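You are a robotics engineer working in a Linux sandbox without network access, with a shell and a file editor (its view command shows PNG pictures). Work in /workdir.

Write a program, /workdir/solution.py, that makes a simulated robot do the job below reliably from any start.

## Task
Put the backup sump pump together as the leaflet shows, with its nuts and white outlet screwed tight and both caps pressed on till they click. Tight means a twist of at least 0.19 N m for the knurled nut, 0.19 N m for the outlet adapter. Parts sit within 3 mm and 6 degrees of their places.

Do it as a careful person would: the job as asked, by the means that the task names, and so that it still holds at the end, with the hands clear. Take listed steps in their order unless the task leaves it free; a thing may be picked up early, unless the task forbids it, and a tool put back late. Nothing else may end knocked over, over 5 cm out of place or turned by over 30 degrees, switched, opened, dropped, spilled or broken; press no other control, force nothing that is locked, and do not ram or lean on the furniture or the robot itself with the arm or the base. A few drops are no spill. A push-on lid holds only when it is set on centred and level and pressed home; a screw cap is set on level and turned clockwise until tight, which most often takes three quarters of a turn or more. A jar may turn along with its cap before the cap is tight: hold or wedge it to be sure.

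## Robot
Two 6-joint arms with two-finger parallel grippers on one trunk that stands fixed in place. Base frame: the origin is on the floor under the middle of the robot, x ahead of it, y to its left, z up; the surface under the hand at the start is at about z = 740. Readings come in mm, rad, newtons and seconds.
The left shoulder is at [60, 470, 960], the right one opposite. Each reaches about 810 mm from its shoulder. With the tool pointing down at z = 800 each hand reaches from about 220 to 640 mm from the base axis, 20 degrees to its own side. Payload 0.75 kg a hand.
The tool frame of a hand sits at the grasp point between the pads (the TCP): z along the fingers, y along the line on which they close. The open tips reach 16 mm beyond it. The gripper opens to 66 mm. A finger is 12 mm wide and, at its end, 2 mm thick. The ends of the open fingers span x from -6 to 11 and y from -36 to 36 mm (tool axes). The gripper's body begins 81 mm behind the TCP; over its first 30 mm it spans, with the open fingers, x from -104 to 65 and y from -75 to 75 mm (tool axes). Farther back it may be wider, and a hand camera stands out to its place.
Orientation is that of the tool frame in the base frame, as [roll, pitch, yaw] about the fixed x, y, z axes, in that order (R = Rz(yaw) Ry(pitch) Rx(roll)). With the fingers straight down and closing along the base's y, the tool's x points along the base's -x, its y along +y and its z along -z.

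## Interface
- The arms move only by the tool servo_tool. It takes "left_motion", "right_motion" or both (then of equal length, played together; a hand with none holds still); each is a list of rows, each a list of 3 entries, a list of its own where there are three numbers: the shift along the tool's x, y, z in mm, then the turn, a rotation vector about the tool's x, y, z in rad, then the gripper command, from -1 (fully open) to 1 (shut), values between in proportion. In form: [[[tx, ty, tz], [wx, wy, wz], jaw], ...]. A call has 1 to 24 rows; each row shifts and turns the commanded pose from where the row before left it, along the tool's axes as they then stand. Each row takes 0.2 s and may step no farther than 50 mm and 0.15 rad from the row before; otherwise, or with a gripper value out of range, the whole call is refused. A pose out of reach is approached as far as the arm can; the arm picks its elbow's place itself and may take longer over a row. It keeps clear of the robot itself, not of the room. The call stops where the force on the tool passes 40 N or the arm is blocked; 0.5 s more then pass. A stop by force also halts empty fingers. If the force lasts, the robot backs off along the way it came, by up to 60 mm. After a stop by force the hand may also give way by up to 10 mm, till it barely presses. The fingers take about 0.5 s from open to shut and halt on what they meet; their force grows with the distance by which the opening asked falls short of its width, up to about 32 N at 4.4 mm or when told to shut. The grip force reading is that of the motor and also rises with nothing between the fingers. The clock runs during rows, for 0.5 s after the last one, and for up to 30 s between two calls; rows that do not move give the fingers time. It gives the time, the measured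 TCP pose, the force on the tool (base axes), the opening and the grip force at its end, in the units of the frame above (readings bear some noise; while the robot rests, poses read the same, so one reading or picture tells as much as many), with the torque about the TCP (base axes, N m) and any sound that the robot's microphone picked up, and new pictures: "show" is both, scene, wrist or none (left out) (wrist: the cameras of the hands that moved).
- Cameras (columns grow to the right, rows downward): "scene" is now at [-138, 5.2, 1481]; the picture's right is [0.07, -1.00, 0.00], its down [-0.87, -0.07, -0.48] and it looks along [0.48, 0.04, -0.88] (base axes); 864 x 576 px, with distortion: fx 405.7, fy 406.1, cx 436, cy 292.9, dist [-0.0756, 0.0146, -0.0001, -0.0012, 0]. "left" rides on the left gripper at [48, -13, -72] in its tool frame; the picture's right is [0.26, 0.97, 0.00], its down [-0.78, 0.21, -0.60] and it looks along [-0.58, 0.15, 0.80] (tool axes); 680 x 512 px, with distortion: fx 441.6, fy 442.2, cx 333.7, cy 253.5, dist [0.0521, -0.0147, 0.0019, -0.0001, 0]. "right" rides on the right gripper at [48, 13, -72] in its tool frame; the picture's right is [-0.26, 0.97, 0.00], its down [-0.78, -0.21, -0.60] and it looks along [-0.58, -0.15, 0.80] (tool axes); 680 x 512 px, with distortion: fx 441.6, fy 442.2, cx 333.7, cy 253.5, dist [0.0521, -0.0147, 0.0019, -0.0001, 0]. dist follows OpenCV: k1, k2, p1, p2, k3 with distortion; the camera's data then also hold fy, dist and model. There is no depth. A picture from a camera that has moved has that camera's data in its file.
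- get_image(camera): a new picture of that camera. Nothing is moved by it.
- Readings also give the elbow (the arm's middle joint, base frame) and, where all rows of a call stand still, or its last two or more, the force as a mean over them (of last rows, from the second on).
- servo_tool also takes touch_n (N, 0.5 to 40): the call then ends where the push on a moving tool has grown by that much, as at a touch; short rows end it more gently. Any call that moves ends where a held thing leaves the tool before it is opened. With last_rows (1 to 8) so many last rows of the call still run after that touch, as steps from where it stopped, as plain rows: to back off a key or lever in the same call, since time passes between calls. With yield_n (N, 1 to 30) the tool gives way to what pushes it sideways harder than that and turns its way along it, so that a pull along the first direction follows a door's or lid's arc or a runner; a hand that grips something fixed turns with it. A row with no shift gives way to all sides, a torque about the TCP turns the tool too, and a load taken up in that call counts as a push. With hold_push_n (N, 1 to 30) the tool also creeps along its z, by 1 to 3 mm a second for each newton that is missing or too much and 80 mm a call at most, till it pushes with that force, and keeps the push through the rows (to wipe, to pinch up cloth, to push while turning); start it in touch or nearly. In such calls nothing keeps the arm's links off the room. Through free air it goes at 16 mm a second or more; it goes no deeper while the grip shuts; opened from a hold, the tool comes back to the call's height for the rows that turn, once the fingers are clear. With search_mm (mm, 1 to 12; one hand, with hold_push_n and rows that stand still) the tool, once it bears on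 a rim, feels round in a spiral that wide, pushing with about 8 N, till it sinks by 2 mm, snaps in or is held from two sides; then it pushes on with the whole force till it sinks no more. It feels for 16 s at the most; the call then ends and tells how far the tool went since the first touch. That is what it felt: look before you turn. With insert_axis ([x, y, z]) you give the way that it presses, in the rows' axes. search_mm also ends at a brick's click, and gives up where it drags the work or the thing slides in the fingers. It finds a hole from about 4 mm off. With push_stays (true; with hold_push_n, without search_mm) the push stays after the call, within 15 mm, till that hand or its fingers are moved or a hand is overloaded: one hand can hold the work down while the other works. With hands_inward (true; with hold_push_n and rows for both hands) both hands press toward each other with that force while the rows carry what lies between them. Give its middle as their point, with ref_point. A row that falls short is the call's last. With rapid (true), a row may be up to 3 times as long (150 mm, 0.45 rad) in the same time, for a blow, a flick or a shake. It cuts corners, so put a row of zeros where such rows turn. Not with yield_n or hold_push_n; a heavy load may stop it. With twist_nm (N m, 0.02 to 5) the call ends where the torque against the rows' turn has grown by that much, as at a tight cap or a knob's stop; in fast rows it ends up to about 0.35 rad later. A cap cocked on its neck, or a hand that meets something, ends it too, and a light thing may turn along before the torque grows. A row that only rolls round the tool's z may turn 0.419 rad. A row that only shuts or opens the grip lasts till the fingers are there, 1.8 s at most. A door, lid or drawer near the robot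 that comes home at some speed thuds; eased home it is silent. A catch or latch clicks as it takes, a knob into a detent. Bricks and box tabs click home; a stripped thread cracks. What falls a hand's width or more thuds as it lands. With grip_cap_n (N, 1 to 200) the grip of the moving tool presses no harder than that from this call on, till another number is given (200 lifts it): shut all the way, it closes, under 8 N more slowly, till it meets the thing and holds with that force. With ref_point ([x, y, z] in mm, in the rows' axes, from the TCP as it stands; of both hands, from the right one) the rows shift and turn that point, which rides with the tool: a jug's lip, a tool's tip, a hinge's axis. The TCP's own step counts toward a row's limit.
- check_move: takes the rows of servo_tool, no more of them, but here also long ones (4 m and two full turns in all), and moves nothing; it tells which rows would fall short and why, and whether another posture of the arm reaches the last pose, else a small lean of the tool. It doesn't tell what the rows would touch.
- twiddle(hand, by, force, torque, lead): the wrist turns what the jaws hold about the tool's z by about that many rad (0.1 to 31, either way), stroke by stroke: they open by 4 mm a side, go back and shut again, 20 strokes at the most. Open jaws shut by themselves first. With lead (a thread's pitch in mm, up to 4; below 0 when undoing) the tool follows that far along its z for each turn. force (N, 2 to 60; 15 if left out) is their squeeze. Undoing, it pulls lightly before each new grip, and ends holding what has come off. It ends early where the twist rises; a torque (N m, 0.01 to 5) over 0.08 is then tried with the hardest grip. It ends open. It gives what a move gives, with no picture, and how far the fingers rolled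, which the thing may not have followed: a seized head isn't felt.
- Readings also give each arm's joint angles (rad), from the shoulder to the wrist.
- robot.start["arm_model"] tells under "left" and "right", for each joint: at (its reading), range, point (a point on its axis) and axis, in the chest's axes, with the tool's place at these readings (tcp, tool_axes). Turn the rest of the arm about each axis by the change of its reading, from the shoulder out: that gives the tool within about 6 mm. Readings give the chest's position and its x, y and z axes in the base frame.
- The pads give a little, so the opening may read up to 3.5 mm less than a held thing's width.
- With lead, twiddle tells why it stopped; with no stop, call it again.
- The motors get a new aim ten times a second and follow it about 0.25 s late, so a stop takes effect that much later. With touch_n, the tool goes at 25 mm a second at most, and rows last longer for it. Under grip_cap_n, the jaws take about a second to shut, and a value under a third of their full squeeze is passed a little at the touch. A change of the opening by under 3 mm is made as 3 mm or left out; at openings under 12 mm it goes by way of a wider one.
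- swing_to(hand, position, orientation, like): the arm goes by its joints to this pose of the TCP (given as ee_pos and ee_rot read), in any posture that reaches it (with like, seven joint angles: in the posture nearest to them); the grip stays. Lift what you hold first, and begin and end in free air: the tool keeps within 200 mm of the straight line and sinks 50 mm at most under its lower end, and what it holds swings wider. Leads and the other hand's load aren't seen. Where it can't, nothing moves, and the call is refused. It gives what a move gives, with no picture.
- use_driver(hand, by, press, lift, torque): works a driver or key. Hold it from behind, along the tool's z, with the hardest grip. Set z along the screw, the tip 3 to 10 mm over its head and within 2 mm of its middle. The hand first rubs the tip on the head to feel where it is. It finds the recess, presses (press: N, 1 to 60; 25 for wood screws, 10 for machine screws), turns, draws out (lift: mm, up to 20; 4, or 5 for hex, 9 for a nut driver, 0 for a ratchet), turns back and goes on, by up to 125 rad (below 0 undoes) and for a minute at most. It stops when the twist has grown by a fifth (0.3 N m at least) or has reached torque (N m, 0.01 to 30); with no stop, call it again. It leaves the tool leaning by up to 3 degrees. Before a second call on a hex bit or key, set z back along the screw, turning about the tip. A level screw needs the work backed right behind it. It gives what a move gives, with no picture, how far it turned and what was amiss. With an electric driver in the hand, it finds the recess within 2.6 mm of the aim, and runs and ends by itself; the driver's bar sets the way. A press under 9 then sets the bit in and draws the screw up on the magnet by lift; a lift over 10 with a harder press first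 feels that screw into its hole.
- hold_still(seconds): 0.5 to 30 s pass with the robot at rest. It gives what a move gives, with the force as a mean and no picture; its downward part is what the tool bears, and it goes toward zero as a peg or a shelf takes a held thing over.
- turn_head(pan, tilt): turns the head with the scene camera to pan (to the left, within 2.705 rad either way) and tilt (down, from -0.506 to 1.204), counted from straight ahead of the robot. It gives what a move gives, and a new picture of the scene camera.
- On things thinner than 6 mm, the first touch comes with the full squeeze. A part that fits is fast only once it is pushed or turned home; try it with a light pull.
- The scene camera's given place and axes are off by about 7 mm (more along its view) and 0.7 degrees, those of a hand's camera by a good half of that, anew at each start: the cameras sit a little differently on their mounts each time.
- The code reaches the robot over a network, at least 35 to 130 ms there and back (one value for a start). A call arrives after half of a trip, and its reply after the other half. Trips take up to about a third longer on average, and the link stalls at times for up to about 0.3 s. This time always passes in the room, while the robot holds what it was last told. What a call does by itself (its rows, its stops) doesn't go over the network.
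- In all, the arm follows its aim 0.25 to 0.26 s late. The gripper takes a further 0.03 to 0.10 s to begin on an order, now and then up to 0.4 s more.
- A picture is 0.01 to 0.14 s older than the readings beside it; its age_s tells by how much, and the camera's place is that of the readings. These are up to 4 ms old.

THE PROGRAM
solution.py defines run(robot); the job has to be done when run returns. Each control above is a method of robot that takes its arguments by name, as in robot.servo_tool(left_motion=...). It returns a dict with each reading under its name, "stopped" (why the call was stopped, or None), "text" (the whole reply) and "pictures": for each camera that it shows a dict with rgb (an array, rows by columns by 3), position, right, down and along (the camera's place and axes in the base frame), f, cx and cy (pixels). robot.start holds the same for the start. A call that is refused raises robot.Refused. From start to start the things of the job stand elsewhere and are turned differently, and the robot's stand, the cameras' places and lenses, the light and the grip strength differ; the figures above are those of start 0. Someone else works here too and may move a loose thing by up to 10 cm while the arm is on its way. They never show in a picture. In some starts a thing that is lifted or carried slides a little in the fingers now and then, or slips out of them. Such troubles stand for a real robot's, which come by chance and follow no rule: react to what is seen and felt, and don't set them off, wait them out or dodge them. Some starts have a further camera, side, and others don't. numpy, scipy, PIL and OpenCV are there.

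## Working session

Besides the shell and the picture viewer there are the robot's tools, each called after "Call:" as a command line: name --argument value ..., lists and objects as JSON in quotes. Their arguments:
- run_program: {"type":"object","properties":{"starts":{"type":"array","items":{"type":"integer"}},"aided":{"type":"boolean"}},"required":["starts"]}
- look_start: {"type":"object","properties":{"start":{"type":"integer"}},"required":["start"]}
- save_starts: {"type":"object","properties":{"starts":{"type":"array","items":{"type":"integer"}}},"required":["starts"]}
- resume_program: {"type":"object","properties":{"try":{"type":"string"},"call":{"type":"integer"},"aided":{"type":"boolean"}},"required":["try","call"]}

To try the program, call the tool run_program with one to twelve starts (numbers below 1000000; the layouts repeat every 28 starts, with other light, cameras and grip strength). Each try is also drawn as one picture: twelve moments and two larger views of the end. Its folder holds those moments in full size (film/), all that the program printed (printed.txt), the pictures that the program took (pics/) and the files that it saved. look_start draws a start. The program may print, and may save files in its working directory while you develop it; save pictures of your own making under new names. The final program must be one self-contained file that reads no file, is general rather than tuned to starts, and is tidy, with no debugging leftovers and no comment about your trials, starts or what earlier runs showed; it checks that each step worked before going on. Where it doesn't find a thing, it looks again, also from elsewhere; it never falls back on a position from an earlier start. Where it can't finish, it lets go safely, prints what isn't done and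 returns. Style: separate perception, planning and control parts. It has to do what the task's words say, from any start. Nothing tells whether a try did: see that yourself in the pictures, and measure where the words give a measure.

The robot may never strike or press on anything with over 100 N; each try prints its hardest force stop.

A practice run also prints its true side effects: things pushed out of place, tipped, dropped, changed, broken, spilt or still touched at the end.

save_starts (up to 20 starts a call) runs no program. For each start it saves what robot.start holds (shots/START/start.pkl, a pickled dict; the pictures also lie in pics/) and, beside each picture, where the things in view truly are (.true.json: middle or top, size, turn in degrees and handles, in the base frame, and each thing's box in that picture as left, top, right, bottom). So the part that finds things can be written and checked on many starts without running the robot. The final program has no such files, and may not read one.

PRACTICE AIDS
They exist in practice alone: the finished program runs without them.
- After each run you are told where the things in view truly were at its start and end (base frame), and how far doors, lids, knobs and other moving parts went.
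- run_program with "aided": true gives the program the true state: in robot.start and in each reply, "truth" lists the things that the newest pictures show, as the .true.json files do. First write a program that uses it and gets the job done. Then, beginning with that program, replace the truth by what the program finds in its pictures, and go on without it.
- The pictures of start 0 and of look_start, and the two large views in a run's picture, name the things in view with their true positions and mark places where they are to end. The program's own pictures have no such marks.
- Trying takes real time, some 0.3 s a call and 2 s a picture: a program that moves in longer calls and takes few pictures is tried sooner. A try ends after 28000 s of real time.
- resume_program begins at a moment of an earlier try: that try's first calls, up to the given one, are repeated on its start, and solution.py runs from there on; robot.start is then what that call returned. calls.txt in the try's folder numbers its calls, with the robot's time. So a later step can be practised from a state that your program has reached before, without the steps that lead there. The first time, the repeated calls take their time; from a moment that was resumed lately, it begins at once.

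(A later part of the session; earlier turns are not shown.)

```bash
cd /workdir/dev/src; cat 40_world.py
```

```text
# ======================================================================================
# Perception: one estimate of the arms' errors and of where all things are
# ======================================================================================

class ArmModel:
    """How an arm's true pose differs from its readings."""
    OFFSETS, SAG, BASE, WOBBLE, MOUNT = (slice(6 * i, 6 * i + 6) for i in range(5))
    SPREADS = np.r_[np.radians([1.5, 1.5, 2, 3, 2.5, 2]), np.radians([0, 0.08, 0.12, 0.5, 0.5, 0]),
                    [3.0] * 3, [0.008] * 3, [0.8] * 3, [0.004] * 3, [0.25] * 3, [0.002] * 3]

    def __init__(self, hand, slot):
        self.hand, self.slot = hand, slot
        self.errors = np.zeros(len(self.SPREADS))
        self.mount = nominal_mount(hand)
        self.joints, self.width = None, OPEN
        self.bench_tone, self.window = None, None

    def base(self):
        return shift(SHOULDER[self.hand]) @ from_twist(self.errors[self.BASE])

    def bend(self, joints):
        return self.errors[self.OFFSETS] + self.errors[self.SAG] * gravity_torques(joints)

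    def frames(self, joints):
        frames = [self.base() @ frame for frame in link_frames(joints + self.bend(joints))]
        return frames[:6] + [frames[6] @ from_twist(self.errors[self.WOBBLE])]

    def tool(self, joints=None):
        return self.frames(self.joints if joints is None else joints)[6]

    def camera_on_tool(self):
        return self.mount @ from_twist(self.errors[self.MOUNT])

    def camera(self):
        return self.tool() @ self.camera_on_tool()

    def readings_for(self, tool):
        """Joint readings at which the tool truly has this pose, and how far the elbow is then bent."""
        true = joints_for(inverse(self.base()) @ tool @ inverse(from_twist(self.errors[self.WOBBLE])))
        joints = true - self.bend(true - self.errors[self.OFFSETS])
        return joints, np.minimum(true[..., 2], joints[..., 2]) - ELBOW_STRAIGHT

    def locate(self, size):
        """The tool's pose, and its twist in the base frame for each of the estimate's errors."""
        frames = self.frames(self.joints)
        axes = np.array([adjoint(frame)[:, 3 + axis] for frame, axis in zip(frames, JOINT_AXES)]).T
        jacobian = np.zeros((6, size))
        jacobian[:, self.slot] = np.hstack([axes, axes * gravity_torques(self.joints), adjoint(self.base()),
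                                            adjoint(frames[6]), np.zeros((6, 6))])
        return frames[6], jacobian

    def correct(self, change):
        self.errors += change[self.slot]


class Thing:
    """A part or a piece of furniture. Its pose is given in the frame of what carries it, if anything does.

    One that is upset may have fallen over. Its haunt is the seat it was last at, its decoys are places that only looked like it.
    """

    def __init__(self, name, slot):
        self.name, self.shape, self.slot = name, SHAPES[name], slot
        self.carrier, self.local = None, None
        self.rests = [self.shape.resting(tilt) for tilt in np.radians([0, *FALLEN_TILTS.get(name, ())])]
        self.misses, self.fixed, self.upset, self.haunt, self.decoys = 0, False, False, None, []

    @property
    def known(self):
        return self.local is not None and (self.carrier is None or self.in_hand or self.carrier.known)

    @property
    def pose(self):
        if self.carrier is None:
            return self.local
        return (self.carrier.tool() if self.in_hand else self.carrier.pose) @ self.local

    @property
    def in_hand(self):
        return isinstance(self.carrier, ArmModel)

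    @property
    def place(self):
        return self.pose[:3, 3]

    @property
    def loose(self):
        return self.carrier is None and self.name not in ('housing', 'rack')

    @property
    def middle(self):
        return spot(self.pose, self.shape.height / 2 * UP)

    @property
    def fallen(self):
        return not self.in_hand and tilt_of(self.pose) > 1

    def looks(self):
        return self.shape.seen_at(tilt_of(self.pose))

    def at_rest(self, pose):
        """Of the poses in which the thing rests on the bench top, the one most like this."""
        rest = min(self.rests, key=lambda rest: abs(tilt_of(rest) - tilt_of(pose)))
        rest = turn(Z, bearing(pose[:3, Z if lies(rest) else X])) @ rest
        return shift((*(pose - rest)[:2, 3], TABLE)) @ rest

    def with_carriers(self):
        return [self] + (self.carrier.with_carriers() if isinstance(self.carrier, Thing) else [])

    def locate(self, size):
        base, jacobian = self.carrier.locate(size) if self.carrier else (np.eye(4), np.zeros((6, size)))
        jacobian[:, self.slot] += adjoint(base @ self.local)
        return base @ self.local, jacobian

    def correct(self, change):
        if self.local is not None:
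            self.local = self.local @ from_twist(change[self.slot])


def spread_of(across, up, tilt, yaw):
    """Covariance of a pose whose errors are given along and about the level and the upright axes."""
    return np.diag(np.square([across, across, up, tilt, tilt, yaw]))


def turned(covariance, pose):
    """A covariance given in the axes that hold a pose, in the pose's own axes."""
    axes = np.kron(np.eye(2), pose[:3, :3])
    return axes.T @ covariance @ axes


def matcher(thing):
    return match_edges if thing.name in PLAIN and not lies(thing.pose) else match_colours


# How far a part may be off, along and about the tool's axes: when it has been gripped or has slid, has met something, or neither.
SLIDING, YIELDING, CREEPING = np.array([(2.0, 0.5, 2.0, 0.02, 0.05, 0.02), (0.6, 0.02, 0.6, 0.0005, 0.04, 0.0005),
                                        (0.3, 0.04, 0.3, 0.0012, 0.01, 0.0012)])


class World:
    """A Kalman filter over the arms' errors and the things' poses, fed by the edges in the pictures."""

    def __init__(self, names):
        count = len(ArmModel.SPREADS)
        self.arms = {hand: ArmModel(hand, slice(i * count, (i + 1) * count)) for i, hand in enumerate(SIDE)}
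        self.things = [Thing(name, slice(2 * count + 6 * i, 2 * count + 6 * i + 6)) for i, name in enumerate(names)]
        self.covariance = np.diag(np.r_[ArmModel.SPREADS, ArmModel.SPREADS, np.ones(6 * len(names))] ** 2)
        self.size = len(self.covariance)

    def __getitem__(self, name):
        return next(thing for thing in self.things if thing.name == name)

    def known(self, but=()):
        return [thing for thing in self.things if thing.known and thing not in but]

    def put(self, thing, pose, covariance, carrier=None):
        """Start a thing's estimate anew at a pose in the base frame, with a covariance in the base frame's axes."""
        base = np.eye(4) if carrier is None else carrier.locate(self.size)[0]
        thing.carrier, thing.local, thing.misses = carrier, inverse(base) @ pose, 0
        self.covariance[thing.slot], self.covariance[:, thing.slot] = 0, 0
        self.loosen(thing, covariance)

    def loosen(self, thing, covariance):
        self.covariance[thing.slot, thing.slot] += turned(covariance, thing.pose)

    def pin(self, thing, height):
        """Take it as known that a thing which is estimated to sit this high over its seat is in fact on it."""
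        link = self.covariance[thing.slot.start + Z].copy()
        gain = link / (link[thing.slot.start + Z] + 0.15 ** 2)
        self.correct(-height * gain)
        self.covariance -= np.outer(gain, link)

    def correct(self, change):
        for member in [*self.arms.values(), *self.things]:
            member.correct(change)

    def let_slide(self, thing, spreads=CREEPING):
        """Allow for a held thing's sliding and swivelling between the pads, along and about the tool's axes."""
        motion = adjoint(inverse(thing.local) @ PADS) * spreads
        self.covariance[thing.slot, thing.slot] += motion @ motion.T

    def spin(self, thing, rotation):
        """Take a thing as turned in its own frame."""
        axes = np.eye(self.size)
        axes[thing.slot, thing.slot] = adjoint(inverse(rotation))
        thing.local, self.covariance = thing.local @ rotation, axes @ self.covariance @ axes.T

    def lose(self, thing):
        thing.carrier = thing.local = None

    def moved(self, hand, joints, width):
        """Take new readings. The part of the error that no model explains changes with the distance gone."""
        arm = self.arms[hand]
        gone = 0 if arm.joints is None else norm((joints - arm.joints) * (1, 1, 1, 0.7, 0.7, 0.4))
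        arm.joints, arm.width = joints, width
        if gone > 0.003:
            keep = 0.96 * np.exp(-gone / 0.7)
            index = np.arange(self.size)[arm.slot][arm.WOBBLE]
            arm.errors[arm.WOBBLE] *= keep
            self.covariance[index] *= keep
            self.covariance[:, index] *= keep
            self.covariance[index, index] += (1 - keep ** 2) * arm.SPREADS[arm.WOBBLE] ** 2

    def seen_from(self, hand, thing):
        """A thing's pose in a camera's frame, and that pose's twist for each of the estimate's errors."""
        arm = self.arms[hand]
        tool, motion = arm.locate(self.size)
        camera = tool @ arm.camera_on_tool()
        motion[:, arm.slot][:, arm.MOUNT] = adjoint(camera)
        pose, jacobian = thing.locate(self.size)
        return inverse(camera) @ pose, adjoint(inverse(pose)) @ (jacobian - motion)

    def scene(self, hand, but=()):
        to_camera = inverse(self.arms[hand].camera())
        return [(thing.shape, to_camera @ thing.pose) for thing in self.known(but)]

    def absorb(self, hand, thing, fit):
        total = np.zeros(self.size)
        for _ in range(3):
            pose, jacobian = self.seen_from(hand, thing)
            link = self.covariance @ jacobian.T
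            gain = link @ np.linalg.inv(np.eye(6) + fit.information @ jacobian @ link)
            change = gain @ (fit.information @ (to_twist(inverse(pose) @ fit.pose) + jacobian @ total) + fit.pull) - total
            total += change
            self.correct(change)
        self.covariance -= gain @ fit.information @ link.T
        self.covariance = (self.covariance + self.covariance.T) / 2

    def develop(self, hand, picture):
        """Mask the hands in a picture and take the bench top's colour from it."""
        arm, other = self.arms[hand], self.arms[OTHER[hand]]
        picture.hide_fingers(arm.camera_on_tool(), arm.width)
        if norm(other.tool()[:3, 3] - arm.tool()[:3, 3]) < 250:
            spheres = hand_spheres(other.hand, other.width)
            picture.hide_balls(carry(inverse(arm.camera()) @ other.tool(), spheres[:, :3]), spheres[:, 3])
        pixels = picture.grid(8).reshape(-1, 2)
        rays, tone = picture.rays(pixels), picture.at(picture.tone, pixels)
        x, y, _ = self.on_plane(hand, rays, TABLE).T
        bare = picture.at(picture.free, pixels) & (cast_scene(self.scene(hand), rays)[1] < 0)
        bare &= (x > 240) & (x < 850) & (y > -460) & (y < 680) & (tone[:, 1] - tone[:, 2] > 0.15) & (tone[:, 0] > 3.9)
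        if arm.bench_tone is not None:
            bare &= norm((tone - arm.bench_tone)[:, 1:]) < 0.12
        if bare.mean() > 0.04:
            tone = tone[bare][::3]
            support = (norm((tone[:, None] - tone[::4]) * (0.2, 1, 1)) < 0.05).sum(1)
            arm.bench_tone = np.median(tone[norm((tone - tone[support.argmax()]) * (0.2, 1, 1)) < 0.07], 0)
        picture.bench = np.median(tone, 0) if arm.bench_tone is None else arm.bench_tone
        return picture

    def on_plane(self, hand, rays, height):
        camera = self.arms[hand].camera()
        rays = rays @ camera[:3, :3].T
        return camera[:3, 3] + rays * (height - camera[2, 3]) / np.minimum(rays[:, 2:], -1e-3)

    def shown_area(self, hand, picture, thing):
        """Roughly how many pixels of a thing the picture should show."""
        hull = carry(inverse(self.arms[hand].camera()) @ thing.pose, thing.shape.hull)
        pixels = picture.project(hull)
        shown = (hull[:, 2] > 20) & picture.at(picture.free, pixels)
        return cv2.contourArea(cv2.convexHull(pixels[shown].astype(np.float32))) * shown.mean() if shown.any() else 0.0

    def measure(self, hand, picture, thing, reach=None):
        """Fit a thing to a picture, searching as far as it may be off; None if too little of it shows."""
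        pose, jacobian = self.seen_from(hand, thing)
        prior = jacobian @ self.covariance @ jacobian.T + spread_of(0.05, 0.05, 1e-3, 1e-3)
        shape, others, match = thing.looks(), self.scene(hand, [thing]), matcher(thing)
        doubt = reach / 3.5 if reach else twist_for_offset(picture, shape, pose, prior, np.zeros(2))[1]
        cover = match(picture, shape, pose, others, min(3.5 * doubt, 90) if doubt > 1.5 else 0)
        if cover.area < max(60, doubt ** 2):
            return None
        start = twist_for_offset(picture, shape, pose, prior, cover.offset)[0]
        fit = fit_edges(picture, shape, pose, prior, others, start, 3 + 1.5 * doubt)
        return fit and (fit, match(picture, shape, fit.pose, others))

    def try_turns(self, hand, picture, thing, measured):
        """A thing that fits in part only may have been turned, and shifted with it. Take up a pose that fits clearly better."""
        before, trials = self.state(), []
        for size in (3.0, 11.0):
            for angle in np.radians([0, -6, 6, -13, 13, -21, 21, -30, 30]):
                self.spin(thing, turn(Z, angle))
                self.loosen(thing, spread_of(size, 0, 0, 0.05 * bool(angle)))
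                trial = self.measure(hand, picture, thing)
                quality = trial[0].quality * min(1, trial[0].count / measured[0].count + 0.15) if trial else 0
                trials.append((quality, self.state(), trial))
                self.restore(before)
            quality, state, trial = max(trials, key=lambda trial: trial[0])
            note('  TURNS', size, measured[0].quality, trials[0][0], quality)
            if quality > max(0.6 if measured[0].quality < 0.3 else 0.7, measured[0].quality + 0.15, trials[0][0] + 0.12):
                self.restore(state)
                return trial
            if quality > 0.6:
                break
        return measured

    def track(self, hand, picture, thing, edges=0.52, both=0.87):
        """Refine the estimate by a thing in a picture. True if it is there, False if not, None if it can't be told.

        Its edges have to agree by so much, and its edges and colours together by so much.
        """
        measured = self.measure(hand, picture, thing)
        if measured is None:
            return None
        if thing.name == 'housing' and measured[0].quality < (0.64 if measured[0].count > 280 else 0.45 * (measured[0].count > 150)):
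            measured = self.try_turns(hand, picture, thing, measured)
        fit, cover = measured
        note('       ', thing.name, 'q%.2f c%.2f s%.0f n%d sh%.2f' % (fit.quality, cover.score, fit.surprise, fit.count, cover.share))
        if fit.quality < edges or fit.quality + 0.5 * min(cover.score, 0.7) < both or fit.surprise > 30:
            return False if cover.share > 0.6 and fit.count > 15 else None
        self.absorb(hand, thing, fit)
        return True

    def state(self):
        return (self.covariance.copy(), [arm.errors.copy() for arm in self.arms.values()],
                [thing.local for thing in self.things])

    def restore(self, state):
        self.covariance = state[0].copy()
        for arm, errors in zip(self.arms.values(), state[1]):
            arm.errors = errors.copy()
        for thing, local in zip(self.things, state[2]):
            thing.local = local

    def slid_poses(self, hand, picture, thing):
        """The poses between the pads in which a held thing best agrees with a picture's colours."""
        to_camera, others = inverse(self.arms[hand].camera()) @ thing.carrier.tool(), self.scene(hand, [thing])
        swivels = PADS @ turn(Y, np.radians(np.arange(-32, 33, 4))) @ inverse(PADS) @ thing.local
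        poses = [shift((x, 0, 0)) @ swivel @ lift(z) for swivel in swivels for x in (-4, 0, 4) for z in (-14, -7, 0, 6)]
        match, shape = matcher(thing), thing.looks()
        covers = [match(picture, shape, to_camera @ pose, others) for pose in poses]
        return [poses[index] for index in np.argsort([-cover.score * min(1, cover.area / 300) for cover in covers])[:4]]

    def regain(self, hand, picture, thing):
        """Look farther round for a thing that may have been pushed or may have slid, and then make do with a fair fit."""
        before, loose = self.state(), thing.carrier is not None or thing.name == 'ring'

        def widen():
            if thing.in_hand:
                self.let_slide(thing, SLIDING)
                yield
                for pose in self.slid_poses(hand, picture, thing):
                    thing.local = pose
                    self.let_slide(thing, SLIDING)
                    yield
            for size in () if thing.in_hand else (3.0, 9.0):
                self.loosen(thing, spread_of(size, size * loose, 0.025 * size * loose, 0.015 * size))
                yield

        def fits_fairly():
            if not thing.in_hand:
                return self.track(hand, picture, thing, 0.42, 0.75)
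            if self.track(hand, picture, thing, 0.42, 0.6):
                return True
            self.let_slide(thing, SLIDING)
            return self.track(hand, picture, thing, 0.5, 0.65)

        for _ in widen():
            if self.track(hand, picture, thing, 0.66, 0.8 if thing.in_hand else 0.87):
                break
            self.restore(before)
        else:
            if not fits_fairly():
                return False
        thing.misses = 0
        return True

    def observe(self, hand, picture, wanted=None, most=7):
        """Refine the estimate by the wanted things and the largest others in a picture. Returns those that were seen.

        If many then disagree, the thing that was fitted first may have misled, and is tried last instead.
        """
        areas = {thing: self.shown_area(hand, picture, thing) * (0.1 if thing.name in PLAIN else 1) for thing in self.known()}
        order = sorted((thing for thing in areas if areas[thing] > 5), key=areas.get, reverse=True)
        order = [thing for rank, thing in enumerate(order) if wanted is None or rank < most or thing in wanted]
        before, tries = self.state(), []
        for _ in range(3):
            self.restore(before)
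            verdicts = {thing: self.track(hand, picture, thing) for thing in order}
            seen, missed = ([thing for thing in order if verdicts[thing] is value] for value in (True, False))
            tries.append((len(seen) - len(missed), self.state(), seen, missed))
            if not seen or len(missed) < max(2, len(seen) / 2):
                break
            order.append(order.pop(order.index(seen[0])))
        _, state, seen, missed = max(tries, key=lambda attempt: attempt[0])
        self.restore(state)
        seen = {carrier for thing in seen for carrier in thing.with_carriers()}
        for thing in seen.union(missed):
            thing.misses = 0 if thing in seen else thing.misses + 1
        return seen
```

```bash
cd /workdir/dev/src; cat 20_parts.py; cat 45_bench.py
```

```text
# ======================================================================================
# The parts of the pump
# ======================================================================================

MATERIALS = ('table', 'wood', 'mirror', 'dark', 'steel', 'brass', 'white', 'grey', 'green', 'yellow', 'red', 'orange',
             'blue')
MIRROR, STEEL = MATERIALS.index('mirror'), MATERIALS.index('steel')


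class Shape:
    """A rigid thing made of upright bodies of revolution and of boxes.

    A body is (x, y, profile). Its profile names materials and lists (radius, height) corners, from the
    bottom round the outside to the top. A box is (low corner, high corner, yaw, material). The solids are
    upright tubes (x, y, inner radius, outer radius, bottom, top) that stand in for it in collision checks.
    """

    def __init__(self, *bodies, boxes=(), solids=None):
        faces, rims = [], []
        for x, y, profile in bodies:
            corners, material = [], 0
            for entry in profile:
                if isinstance(entry, str):
                    material = MATERIALS.index(entry)
                else:
                    corners.append((*entry, material))
            faces += [(x, y, *a[:2], *b) for a, b in zip(corners, corners[1:])]
            normals = [unit(np.array([b[1] - a[1], a[0] - b[0]])) for a, b in zip(corners, corners[1:])]
            for corner, below, above in zip(corners, normals[:1] + normals, normals + normals[-1:]):
                if corner[0] > 0 and (below @ above < 0.99 or below is above):
                    rims.append((x, y, *corner[:2], *unit(below + above)))
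        self.faces, self.rims = np.array(faces, float).reshape(-1, 7), np.array(rims, float).reshape(-1, 6)
        self.boxes = [(np.array(low, float), np.array(high, float), turn(Z, yaw)[:3, :3]) for low, high, yaw, _ in boxes]
        self.materials = np.array([face[6] for face in faces] + [MATERIALS.index(box[3]) for box in boxes])
        self.hull = self.outline(np.array([0.0, 0.0, 1e4]), 8.0)[0]
        self.height, self.radius = self.hull[:, 2].max(), norm(self.hull[:, :2]).max()
        self.solids = np.array(solids or [(0, 0, 0, self.radius, 0, self.height)], float)
        self.round = len(bodies) == 1 and not boxes

    def resting(self, tilt):
        """The pose in which the shape rests on a level top at a tilt, with its middle over the origin."""
        lowest = (self.rims[:, 2:4] @ (-np.sin(tilt), np.cos(tilt))).min() if tilt else 0.0
        return shift((-self.height / 2 * np.sin(tilt), 0, -lowest)) @ turn(Y, tilt)

    def seen_at(self, tilt):
        """The shape as it looks at a tilt: polished faces mirror the bench top, unless they are turned up."""
        if tilt < 0.6 or not self.round:
            return self
        _, _, r0, z0, r1, z1, _ = self.faces.T
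        turned_up = unit(np.c_[np.abs(z1 - z0), r0 - r1]) @ (np.sin(tilt), np.cos(tilt)) > 0.6
        shape = copy(self)
        shape.materials = np.where(np.isin(self.materials, (MIRROR, STEEL)), np.where(turned_up, STEEL, MIRROR), self.materials)
        return shape

    def distance(self, points):
        """Signed distance of points from the solids."""
        x, y, z = np.moveaxis(points.astype(np.float32), -1, 0)[..., None]
        cx, cy, inner, outer, low, high = self.solids.astype(np.float32).T
        radius = np.hypot(x - cx, y - cy)
        across = np.maximum(radius - outer, np.where(inner > 0, inner - radius, -np.inf))
        return corner_distance(across, np.maximum(z - high, low - z)).min(-1)

    def cast(self, origin, rays):
        """Distance along each ray to the shape (infinite for a miss) and the face that it meets."""
        x, y, r0, z0, r1, z1, _ = self.faces.T
        ox, oy, (dx, dy, dz) = origin[0] - x, origin[1] - y, rays.T[:, :, None]
        flat = z0 == z1
        with np.errstate(all='ignore'):
            slope = np.where(flat, 0, (r1 - r0) / (z1 - z0))
            radius = r0 + slope * (origin[2] - z0)
            a, b = dx * dx + dy * dy - (slope * dz) ** 2, ox * dx + oy * dy - radius * slope * dz
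            root = np.sqrt(b * b - a * (ox * ox + oy * oy - radius * radius))
            depth = np.full(a.shape, np.inf)
            for t in ((-b - root) / a, (-b + root) / a):
                z = origin[2] + t * dz
                depth = np.where(~flat & (t > 0) & ((z - z0) * (z - z1) <= 0) & (t < depth), t, depth)
            t = (z0 - origin[2]) / dz
            radius = np.hypot(ox + t * dx, oy + t * dy)
            depth = np.where(flat & (t > 0) & ((radius - r0) * (radius - r1) <= 0), t, depth)
            for low, high, axes in self.boxes:
                a, b = (low - origin @ axes) / (rays @ axes), (high - origin @ axes) / (rays @ axes)
                near, far = np.minimum(a, b).max(1), np.maximum(a, b).min(1)
                depth = np.c_[depth, np.where((near < far) & (near > 0), near, np.inf)]
        return depth.min(1), depth.argmin(1)

    def outline(self, eye, step):
        """Points, tangents and outward normals of all lines that may show as edges from the eye."""
        lines = []

        def add(points, tangents, normals):
            lines.append(np.hstack(np.broadcast_arrays(points, tangents, normals)))

        def add_straight(start, end, normal):
            count = max(1, int(norm(end - start) / step))
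            add(start + np.outer((np.arange(count) + 0.5) / count, end - start), unit(end - start), normal)

        for x, y, radius, z, outward, upward in self.rims:
            count = int(np.clip(2 * np.pi * radius / step, 8, 120))
            radial = heading((np.arange(count) + 0.5) * 2 * np.pi / count)
            add((x, y, z) + radius * radial, np.cross(UP, radial), outward * radial + upward * UP)
        for x, y, r0, z0, r1, z1, _ in self.faces:
            outward, upward = unit(np.array([z1 - z0, r0 - r1]))
            sight = eye - (x, y, z0)
            if outward > 0.2 and z1 - z0 > 0.7 * step:
                cosine = (r0 - upward * sight[2] / outward) / max(norm(sight[:2]), 1e-6)
                for radial in heading(bearing(sight) + np.arccos(cosine) * np.array([-1, 1])) if abs(cosine) < 1 else ():
                    add_straight((x, y, z0) + r0 * radial, (x, y, z1) + r1 * radial, outward * radial + upward * UP)
        for low, high, axes in self.boxes:
            for a, b in itertools.combinations(np.array(list(itertools.product((0, 1), repeat=3))), 2):
                if np.abs(a - b).sum() == 1:
                    add_straight(axes @ np.where(a, high, low), axes @ np.where(b, high, low), axes @ unit(a + b - 1.0))
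        return np.hsplit(np.vstack(lines), 3)


def lathe(*profile, solids=None):
    return Shape((0, 0, profile), solids=solids)


STUD_ANGLES = np.radians([90, 210, 330])
STUDS = 64 * heading(STUD_ANGLES)[:, :2]
OUTLET, SOCKET = (118.0, 0.0), (-116.0, 0.0)
PINS = ((-8.0, 0.0), (8.0, 0.0))
PLAIN = ('shaft', 'rack')
IN_RACK = {'shaft': (60.0, 0.0, 4.0), 'rod': (-60.0, 0.0, 4.0)}
# The tilts in degrees at which a part that has fallen over may come to rest.
FALLEN_TILTS = {'shaft': [90], 'impeller': [119], 'nut': [90, 180], 'poppet': [107], 'adapter': [90, 180], 'riser': [90],
                'rod': [91], 'bumper': [90], 'float': [90], 'cap': [90, 180], 'stop': [90, 180]}

SHAPES = {
    'housing': Shape(
        (0, 0, ['dark', (0, 0), (73, 0), (76, 3), (76, 43), (74, 46), (44, 46), (44, 50), (41, 50), (41, 22),
                (4.5, 22), (4.5, 2)]),
        (*OUTLET, ['dark', (0, 0), (25, 0), (25, 50), (19.6, 50), 'brass', (19.6, 60), (17.8, 62), (14.7, 62),
                   (14.7, 42), 'dark', (9, 42), (9, 10)]),
        (*SOCKET, ['dark', (0, 0), (15, 0), (15, 30), (6.5, 30), (4.7, 28.5), (4.7, 5)]),
        *[(x, y, ['dark', (2.8, 46), (2.8, 70), 'steel', (2.8, 83), (2, 84), (0, 84)]) for x, y in STUDS],
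        boxes=[((70, -15, 0), (98, 15, 30), 0, 'dark'), ((-105, -9, 0), (-70, 9, 17), 0, 'dark')],
        solids=[(0, 0, 0, 76, 0, 22), (0, 0, 41, 76, 0, 46), (0, 0, 41, 44, 0, 50), (85, 0, 0, 17, 0, 30),
                (*OUTLET, 0, 25, 0, 42), (*OUTLET, 14.7, 25, 0, 50), (*OUTLET, 14.7, 19.6, 0, 62),
                (*SOCKET, 0, 15, 0, 30), (-82, 0, 0, 10, 0, 17), (-95, 0, 0, 10, 0, 17),
                *[(x, y, 0, 3, 0, 84) for x, y in STUDS]]),
    'shaft': lathe('mirror', (0, 0), (2.7, 0), (4, 1.5), (4, 74.5), 'steel', (2.7, 76), (0, 76)),
    'impeller': lathe('yellow', (4.3, 0), (38, 0), (38, 3), (12, 3), (12, 18), 'mirror', (12, 34), 'dark', (12, 49.5),
                      (10, 52), (4.3, 52), (4.3, 0), solids=[(0, 0, 0, 38, 0, 14), (0, 0, 0, 12, 0, 52)]),
    'ring': lathe('red', (45.7, 0), (53, 0), (53, 6), (45.7, 6), (45.7, 0), solids=[(0, 0, 45.7, 53, 0, 6)]),
    'motor': Shape(
        (0, 0, ['green', (0, 0), (55, 0), (55, 5.5), (28, 5.5), (28, 60), (26, 62), (20, 62), 'dark', (20, 67), (0, 67)]),
        *[(x, y, ['green', (3.3, 0), (10, 0), (10, 20), (3.3, 20), 'dark', (3.3, 0)]) for x, y in STUDS],
        *[(x, y, ['brass', (2.9, 67), (2.9, 73), (0, 73)]) for x, y in PINS],
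        solids=[(0, 0, 0, 55, 0, 12), (0, 0, 0, 28, 0, 62), (0, 0, 0, 20, 0, 67), (0, 0, 0, 11, 0, 73),
                *[(x, y, 0, 10, 0, 20) for x, y in STUDS]]),
    'nut': lathe('mirror', (3, 0), (8, 0), (8, 3.9), (12, 3.9), (12, 16.6), 'steel', (3, 16.6), 'dark', (3, 0)),
    'poppet': lathe('blue', (0, 0), (6.3, 0), (6.3, 8), (13.4, 8), (13.4, 12), (5.9, 12), (5.9, 37), (5, 38), (0, 38),
                    solids=[(0, 0, 0, 13.4, 0, 12), (0, 0, 0, 5.9, 0, 38)]),
    'adapter': lathe('white', (20, 0), (25.8, 0), (25.8, 24), (21.5, 24), (21.5, 47), (18, 47), (17, 45.5), (17, 25),
                     (10.7, 25), 'dark', (10.7, 12), solids=[(0, 0, 0, 25.8, 0, 24), (0, 0, 0, 21.5, 0, 47)]),
    'riser': lathe('grey', (13, 0), (15.5, 0), (16.7, 1.2), (16.7, 78.8), (15.5, 80), (13, 80), (13, 0)),
    'rod': lathe('brass', (0, 0), (2.7, 0), (4, 1.5), (4, 18), (6.2, 18), (6.2, 21), (4, 21), (4, 133.5), (2.7, 135),
                 (0, 135), solids=[(0, 0, 0, 4, 0, 135), (0, 0, 0, 6.2, 18, 21)]),
    'bumper': lathe('dark', (4.3, 0), (11, 0), (11, 14), (4.3, 14), (4.3, 0)),
    'float': lathe('orange', (5.5, 0), (19, 0), (24, 5), (24, 45), (19, 50), (5.5, 50), (5.5, 0)),
    'cap': lathe('dark', (0, 0), (24.7, 0), (24.7, 17), (20, 20), (0, 20)),
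    'stop': lathe('red', (0, 0), (10.4, 0), (10.4, 15.5), (8, 19), (0, 19)),
    'rack': Shape(
        *[(x, 0, ['dark', (radius, 22.05), (0, 22.05)]) for x, radius in ((-60, 4.5), (0, 7), (60, 4.5))],
        boxes=[((-85, -20, 21.5), (85, 20, 22), 0, 'wood'), ((-85, -20, 0), (85, 20, 21.5), 0, 'table')],
        solids=[(x, 0, 0, 23, 0, 22) for x in np.linspace(-70, 70, 7)]),
}


# ======================================================================================
# Perception: finding things and the free bench top
# ======================================================================================

# The material by which a part is found, and two circles (radius, height) between which it shows.
BADGES = {
    'housing': ('dark', (68, 8), (68, 44)), 'impeller': ('yellow', (33, 3), (20, 7)), 'ring': ('red', (49, 2), (49, 5)),
    'motor': ('green', (50, 5), (24, 55)), 'nut': ('steel', (10, 17), (6, 17)), 'poppet': ('blue', (9, 10), (3, 34)),
    'adapter': ('white', (22, 6), (19, 44)), 'riser': ('grey', (13, 8), (13, 72)), 'rod': ('brass', (1, 25), (1, 128)),
    'bumper': ('dark', (8, 3), (8, 13)), 'float': ('orange', (19, 8), (19, 44)), 'cap': ('dark', (20, 4), (19, 18)),
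    'stop': ('red', (7, 3), (7, 17)), 'lying nut': ('steel', (6, 6), (6, 15)), 'lying shaft': ('steel', (1, 6), (1, 70)),
    'upturned nut': ('steel', (10, 4), (6, 0)),
}


def circle(radius, height, count=8):
    return radius * heading(np.arange(count) * 2 * np.pi / count) + (0, 0, height)


def unexplained(world, hand, picture):
    """Map of the pixels that show neither the fingers nor a known thing."""
    taken = np.zeros(picture.free.shape, np.uint8)
    for shape, pose in world.scene(hand):
        picture.mark(taken, carry(pose, shape.hull), 2)
    return picture.free & (taken == 0)


def likely_poses(world, hand, picture, thing, rest, level, possible):
    """For a few of the possible places on a level, the poses of a part resting there that have its colour with bench top round it."""
    material, low, high = BADGES.get('lying ' * lies(rest) + 'upturned ' * upturned(rest) + thing.name) or BADGES[thing.name]
    outer, hollow, camera = thing.shape.solids[0, 3], thing.name == 'ring', world.arms[hand].camera()
    body, around = carry(rest, np.vstack([circle(*ring) for ring in np.linspace(low, high, 3)])), circle(1.15 * outer + 7, 0, 12)
    yaws = np.zeros(1)
    if lies(rest):
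        around[:, X] *= (0.6 * thing.shape.height + 7) / (1.15 * outer + 7)
        yaws = np.linspace(0, 2 * np.pi, 2 * int(max(12, thing.shape.height / 3)), endpoint=False)
    colour = picture.likeness(MATERIALS.index(material)) * unexplained(world, hand, picture)
    pixels = picture.grid(3 if outer < 15 else 5).reshape(-1, 2)
    pixels = pixels[picture.at(cv2.blur(colour, (161, 161) if hollow else (13, 13)), pixels) > (0.02 if hollow else 0.2)]
    middles = world.on_plane(hand, picture.rays(pixels), level + body[:, Z].mean())
    middles = middles[possible(middles) & (norm(middles - camera[:3, 3]) < 750)]
    sites = shift(middles)[:, None] @ turn(Z, yaws) @ shift(-body.mean(0))

    def mean(layer, points):
        return np.array([picture.at(layer, picture.project(carry(inverse(camera) @ column, points))).mean(1)
                         for column in sites.swapaxes(0, 1)]).T

    score = mean(colour, body) * (1 - mean(colour, around)) * np.minimum(1, mean(picture.likeness(0), around) / 0.35)
    groups = []
    while len(groups) < 3 and score.size and score.max() > (0.25 if thing.upset else 0.4):
        near = norm(middles - middles[score.max(1).argmax()]) < outer + 15 + lies(rest) * thing.shape.height / 2
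        best = score * near[:, None]
        good = np.flatnonzero(best.max(0) > 0.5 * best.max())
        groups.append(sites[best.argmax(0)[good], good] @ rest)
        score[near] = 0
    return groups


def likely_yaws(picture, shape, pose):
    """Turns about its axis that bring a shape's side bodies onto their colours, best first."""
    sides = [face for face in shape.faces if norm(face[:2]) > 30 and face[2] == face[4] and face[5] > face[3]]
    points = np.vstack([circle(0.7 * r, (z0 + z1) / 2) + (x, y, 0) for x, y, r, z0, _, z1, _ in sides])
    weights = np.repeat([face[2] for face in sides], 8)
    yaws = np.radians(np.arange(0, 360, 2.0))
    score = picture.at(picture.likeness(shape.materials[0]), picture.project(carry(pose @ turn(Z, yaws), points))) @ weights
    score = ndimage.gaussian_filter1d(score, 1.5, mode='wrap')
    peaks = np.flatnonzero(score == ndimage.maximum_filter1d(score, 41, mode='wrap'))
    return yaws[peaks[np.argsort(-score[peaks])][:2]]


def turn_motor_by_pins(world, hand, picture, motor):
    """Of the three turns that fit the motor's lugs, adopt the one that has its pins where the picture shows them."""
    poses = inverse(world.arms[hand].camera()) @ motor.pose @ turn(Z, np.radians([0, 120, 240]))
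    pixels = picture.project(carry(poses, np.vstack([circle(1.5, 72) + (x, y, 0) for x, y in PINS])))
    brass = 1 - picture.at(picture.likeness(MATERIALS.index('dark')), pixels).mean(1)
    if picture.at(picture.free, pixels).all() and brass.max() > max(0.6, brass[0] + 0.2):
        world.spin(motor, turn(Z, np.radians(120 * brass.argmax())))


def adopt(world, hand, picture, thing, poses, covariance, reach):
    """Try a thing at each of these poses and keep the one that the picture bears out best, if any."""
    trials = []
    for pose in poses:
        for _ in range(3):
            world.put(thing, pose, covariance(pose))
            fit, cover = world.measure(hand, picture, thing, reach) or (None, None)
            if not fit or cover.score < 0.5 or cover.on_bench < 0.3 or fit.quality < 0.35:
                break
            note('      ?', thing.name, pose[:3, 3], 't%d y%d' % (np.degrees(tilt_of(pose)), np.degrees(bearing(pose[:3, 2]))), 'q%.2f c%.2f s%.0f n%d sh%.2f b%.2f' % (fit.quality, cover.score, fit.surprise, fit.count, cover.share, cover.on_bench))
            if fit.quality > (0.62 if thing.upset else 0.7) and fit.surprise < 25 and cover.share > (0.55 if fit.count > 150 else 0.8):
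                trials.append((fit.quality + cover.score - 0.03 * thing.fallen, pose, fit))
                break
            found = thing.at_rest(world.arms[hand].camera() @ fit.pose)
            pose = lift(pose[2, 3] - found[2, 3]) @ found
    if not trials:
        world.lose(thing)
        return False
    _, pose, fit = max(trials, key=lambda trial: trial[0])
    world.put(thing, pose, covariance(pose))
    world.absorb(hand, thing, fit)
    return True


def find_on_bench(world, bench, hand, picture, thing, near=None):
    """Look for a part that stands on the bench or, if it is upset, lies there. The ring may lie on its rest or half off it."""
    level, up, tilt = {'ring': (TABLE + 9, 5.0, 0.15), 'rod': (TABLE + 4, 1.0, 0.015)}.get(thing.name, (TABLE, 0.3, 0.003))
    camera = world.arms[hand].camera()

    def possible(places):
        far_from_decoys = (norm(places[:, None, :2] - np.reshape(thing.decoys, (-1, 3))[:, :2]) > 25).all(1)
        close = near is None or norm(places - near) < 25 + thing.shape.height / 2
        return far_from_decoys & close & (not thing.upset or bench.at(bench.margin, places) > 6)

    groups = likely_poses(world, hand, picture, thing, np.eye(4), level, possible) if thing.name in BADGES else []
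    if not thing.shape.round:
        groups = [pose @ turn(Z, likely_yaws(picture, thing.shape, inverse(camera) @ pose)) for pose, in groups]
    if thing.upset:
        groups += [poses for rest in thing.rests[1:] for poses in likely_poses(world, hand, picture, thing, rest, TABLE, possible)]
        groups = [[pose for poses in groups for pose in poses]]

    def covariance(pose):
        return spread_of(80, 0.4, 0.01, 0.3) if lies(pose) else spread_of(80, up, tilt, 0.01 if thing.shape.round else 0.3)

    return any(adopt(world, hand, picture, thing, poses, covariance,
                     4 + 0.1 * thing.shape.radius * picture.lens[0, 0] / norm(poses[0][:3, 3] - camera[:3, 3]))
               for poses in groups if len(poses))


def find_rack(world, hand, picture):
    """Look round the rod for the rack that it stands in. The shaft, which is hard to see, stands at the other end."""
    rack, shaft, foot = world['rack'], world['shaft'], np.r_[world['rod'].place[:2], TABLE]
    poses = shift(foot) @ turn(Z, np.radians(np.arange(0, 360, 2.0))) @ shift((-IN_RACK['rod'][0], 0, 0))
    top = np.array([(x, y, 22) for x in range(-40, 81, 10) for y in (-15, 15)], float)
    brightness = [picture.at(picture.tone[..., 0], picture.project(carry(inverse(world.arms[hand].camera()) @ poses, points)))
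                  for points in (top, top * (1, 1.7, 1))]
    score = (np.clip(brightness[0] - brightness[1], 0, 0.3).mean(1)
             + 0.2 * np.exp(-((brightness[0] - picture.bench[0] - 0.3) / 0.15) ** 2).mean(1))
    if adopt(world, hand, picture, rack, poses[[score.argmax()]], lambda pose: spread_of(10, 0.3, 0.003, 0.1), 6) and not shaft.known:
        world.put(shaft, rack.pose @ shift(IN_RACK['shaft']), spread_of(0.6, 0.6, 0.015, 0.01), rack)
        shaft.haunt = (rack, IN_RACK['shaft'])


def find_in_haunt(world, hand, picture, thing):
    """Look for a part in the seat that it was last taken from or brought to."""
    carrier, place = thing.haunt
    for height in (0, 8, 16) if carrier.known else ():
        world.put(thing, carrier.pose @ shift(place) @ lift(height), spread_of(0.8, 4.0, 0.03, 0.02), carrier)
        if world.track(hand, picture, thing, 0.72, 1.0):
            return True
    world.lose(thing)
    return False


def find_missing(world, bench, hand, picture, least=0.0):
    """Look for the things of at least this radius that have no known place, large ones first. Returns those found."""
    missing, failed = [thing for thing in world.things if thing.local is None and thing.shape.radius > least], {'rack'}
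    for thing in sorted(missing, key=lambda thing: -thing.shape.radius):
        if thing.haunt and find_in_haunt(world, hand, picture, thing):
            continue
        if thing.name not in failed and not find_on_bench(world, bench, hand, picture, thing):
            failed.add(thing.name)
    if world['rod'].known and not world['rack'].known:
        find_rack(world, hand, picture)
    return [thing for thing in missing if thing.known]


def well_shown(picture, placed):
    """Whether a small part at each of these points of the camera's frame would show whole and large enough."""
    if 'inner' not in picture.maps:
        picture.maps['inner'] = cv2.erode(picture.free.astype(np.uint8), np.ones((41, 41))) > 0
    return (placed[..., 2] > 100) & (norm(placed) < 520) & picture.at(picture.maps['inner'], picture.project(placed))


class Bench:
    """A map of the bench top from above. Whatever lies behind or beside the top that was seen is taken as a wall."""
    CELL, LOW, HIGH = 6.0, np.array([150.0, -780.0]), np.array([930.0, 840.0])

    def __init__(self):
        cells = np.stack(np.meshgrid(*map(np.arange, self.LOW, self.HIGH, [self.CELL] * 2), indexing='ij'), -1)
        self.points = np.concatenate([cells, np.full(cells.shape[:2] + (1,), TABLE)], -1)
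        self.views, self.votes, self.searched, self.margin, self.bare = np.zeros((5, *cells.shape[:2]))
        self.rest = None
        self.room = np.full(cells.shape[:2], 1e3)

    def add(self, world, hand, picture):
        placed = carry(inverse(world.arms[hand].camera()), self.points)
        pixels = picture.project(placed)
        shown = (placed[..., 2] > 50) & (norm(placed) < 800) & picture.at(unexplained(world, hand, picture), pixels)
        tone = picture.at(picture.tone, pixels) - picture.bench
        self.views += shown
        self.votes += shown & (norm(tone[..., 1:]) < 0.06) & (np.abs(tone[..., 0] + 0.15) < 0.65)
        self.searched += well_shown(picture, placed)

    def update(self, world):
        top = ndimage.binary_opening(self.votes > 0.4 * self.views)
        if self.rest is None and world['ring'].known:
            self.rest = world['ring'].place
        self.bare = ndimage.distance_transform_edt(ndimage.binary_closing(top)) * self.CELL
        if self.rest is not None:
            self.bare = np.minimum(self.bare, norm(self.points - self.rest) - 85)
        for thing in world.known():
            top |= norm(self.points - thing.place) < thing.shape.radius + 35
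        top = ndimage.binary_closing(top, iterations=4)
        regions = ndimage.label(top)[0]
        top = ndimage.binary_fill_holes(regions == np.bincount(regions[top], minlength=1).argmax())
        open_ahead = np.maximum.accumulate(top[::-1])[::-1] & (np.maximum.accumulate(top, 0) <= top)
        walls = ndimage.binary_opening(~top & ~open_ahead, iterations=2)
        self.top, self.tall = top, walls  # dev
        self.margin = ndimage.distance_transform_edt(top) * self.CELL
        self.room = (ndimage.distance_transform_edt(~walls) - ndimage.distance_transform_edt(walls)) * self.CELL

    def at(self, layer, points):
        index = np.clip(np.rint((points[..., :2] - self.LOW) / self.CELL), 0, np.array(layer.shape) - 1).astype(int)
        return layer[index[..., 0], index[..., 1]]

    def interest(self, near=None):
        """How much each cell is worth a look: on or just past the known top, seldom seen, and near a lost thing's place."""
        beyond = ndimage.distance_transform_edt((self.margin == 0)) * self.CELL
        worth = np.where(self.margin > 0, 1, (self.views == 0) * (beyond < 120)) * 0.3 ** self.searched
        return worth if near is None else worth * (0.02 + np.exp(-(norm(self.points - near) / 130) ** 4))
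```

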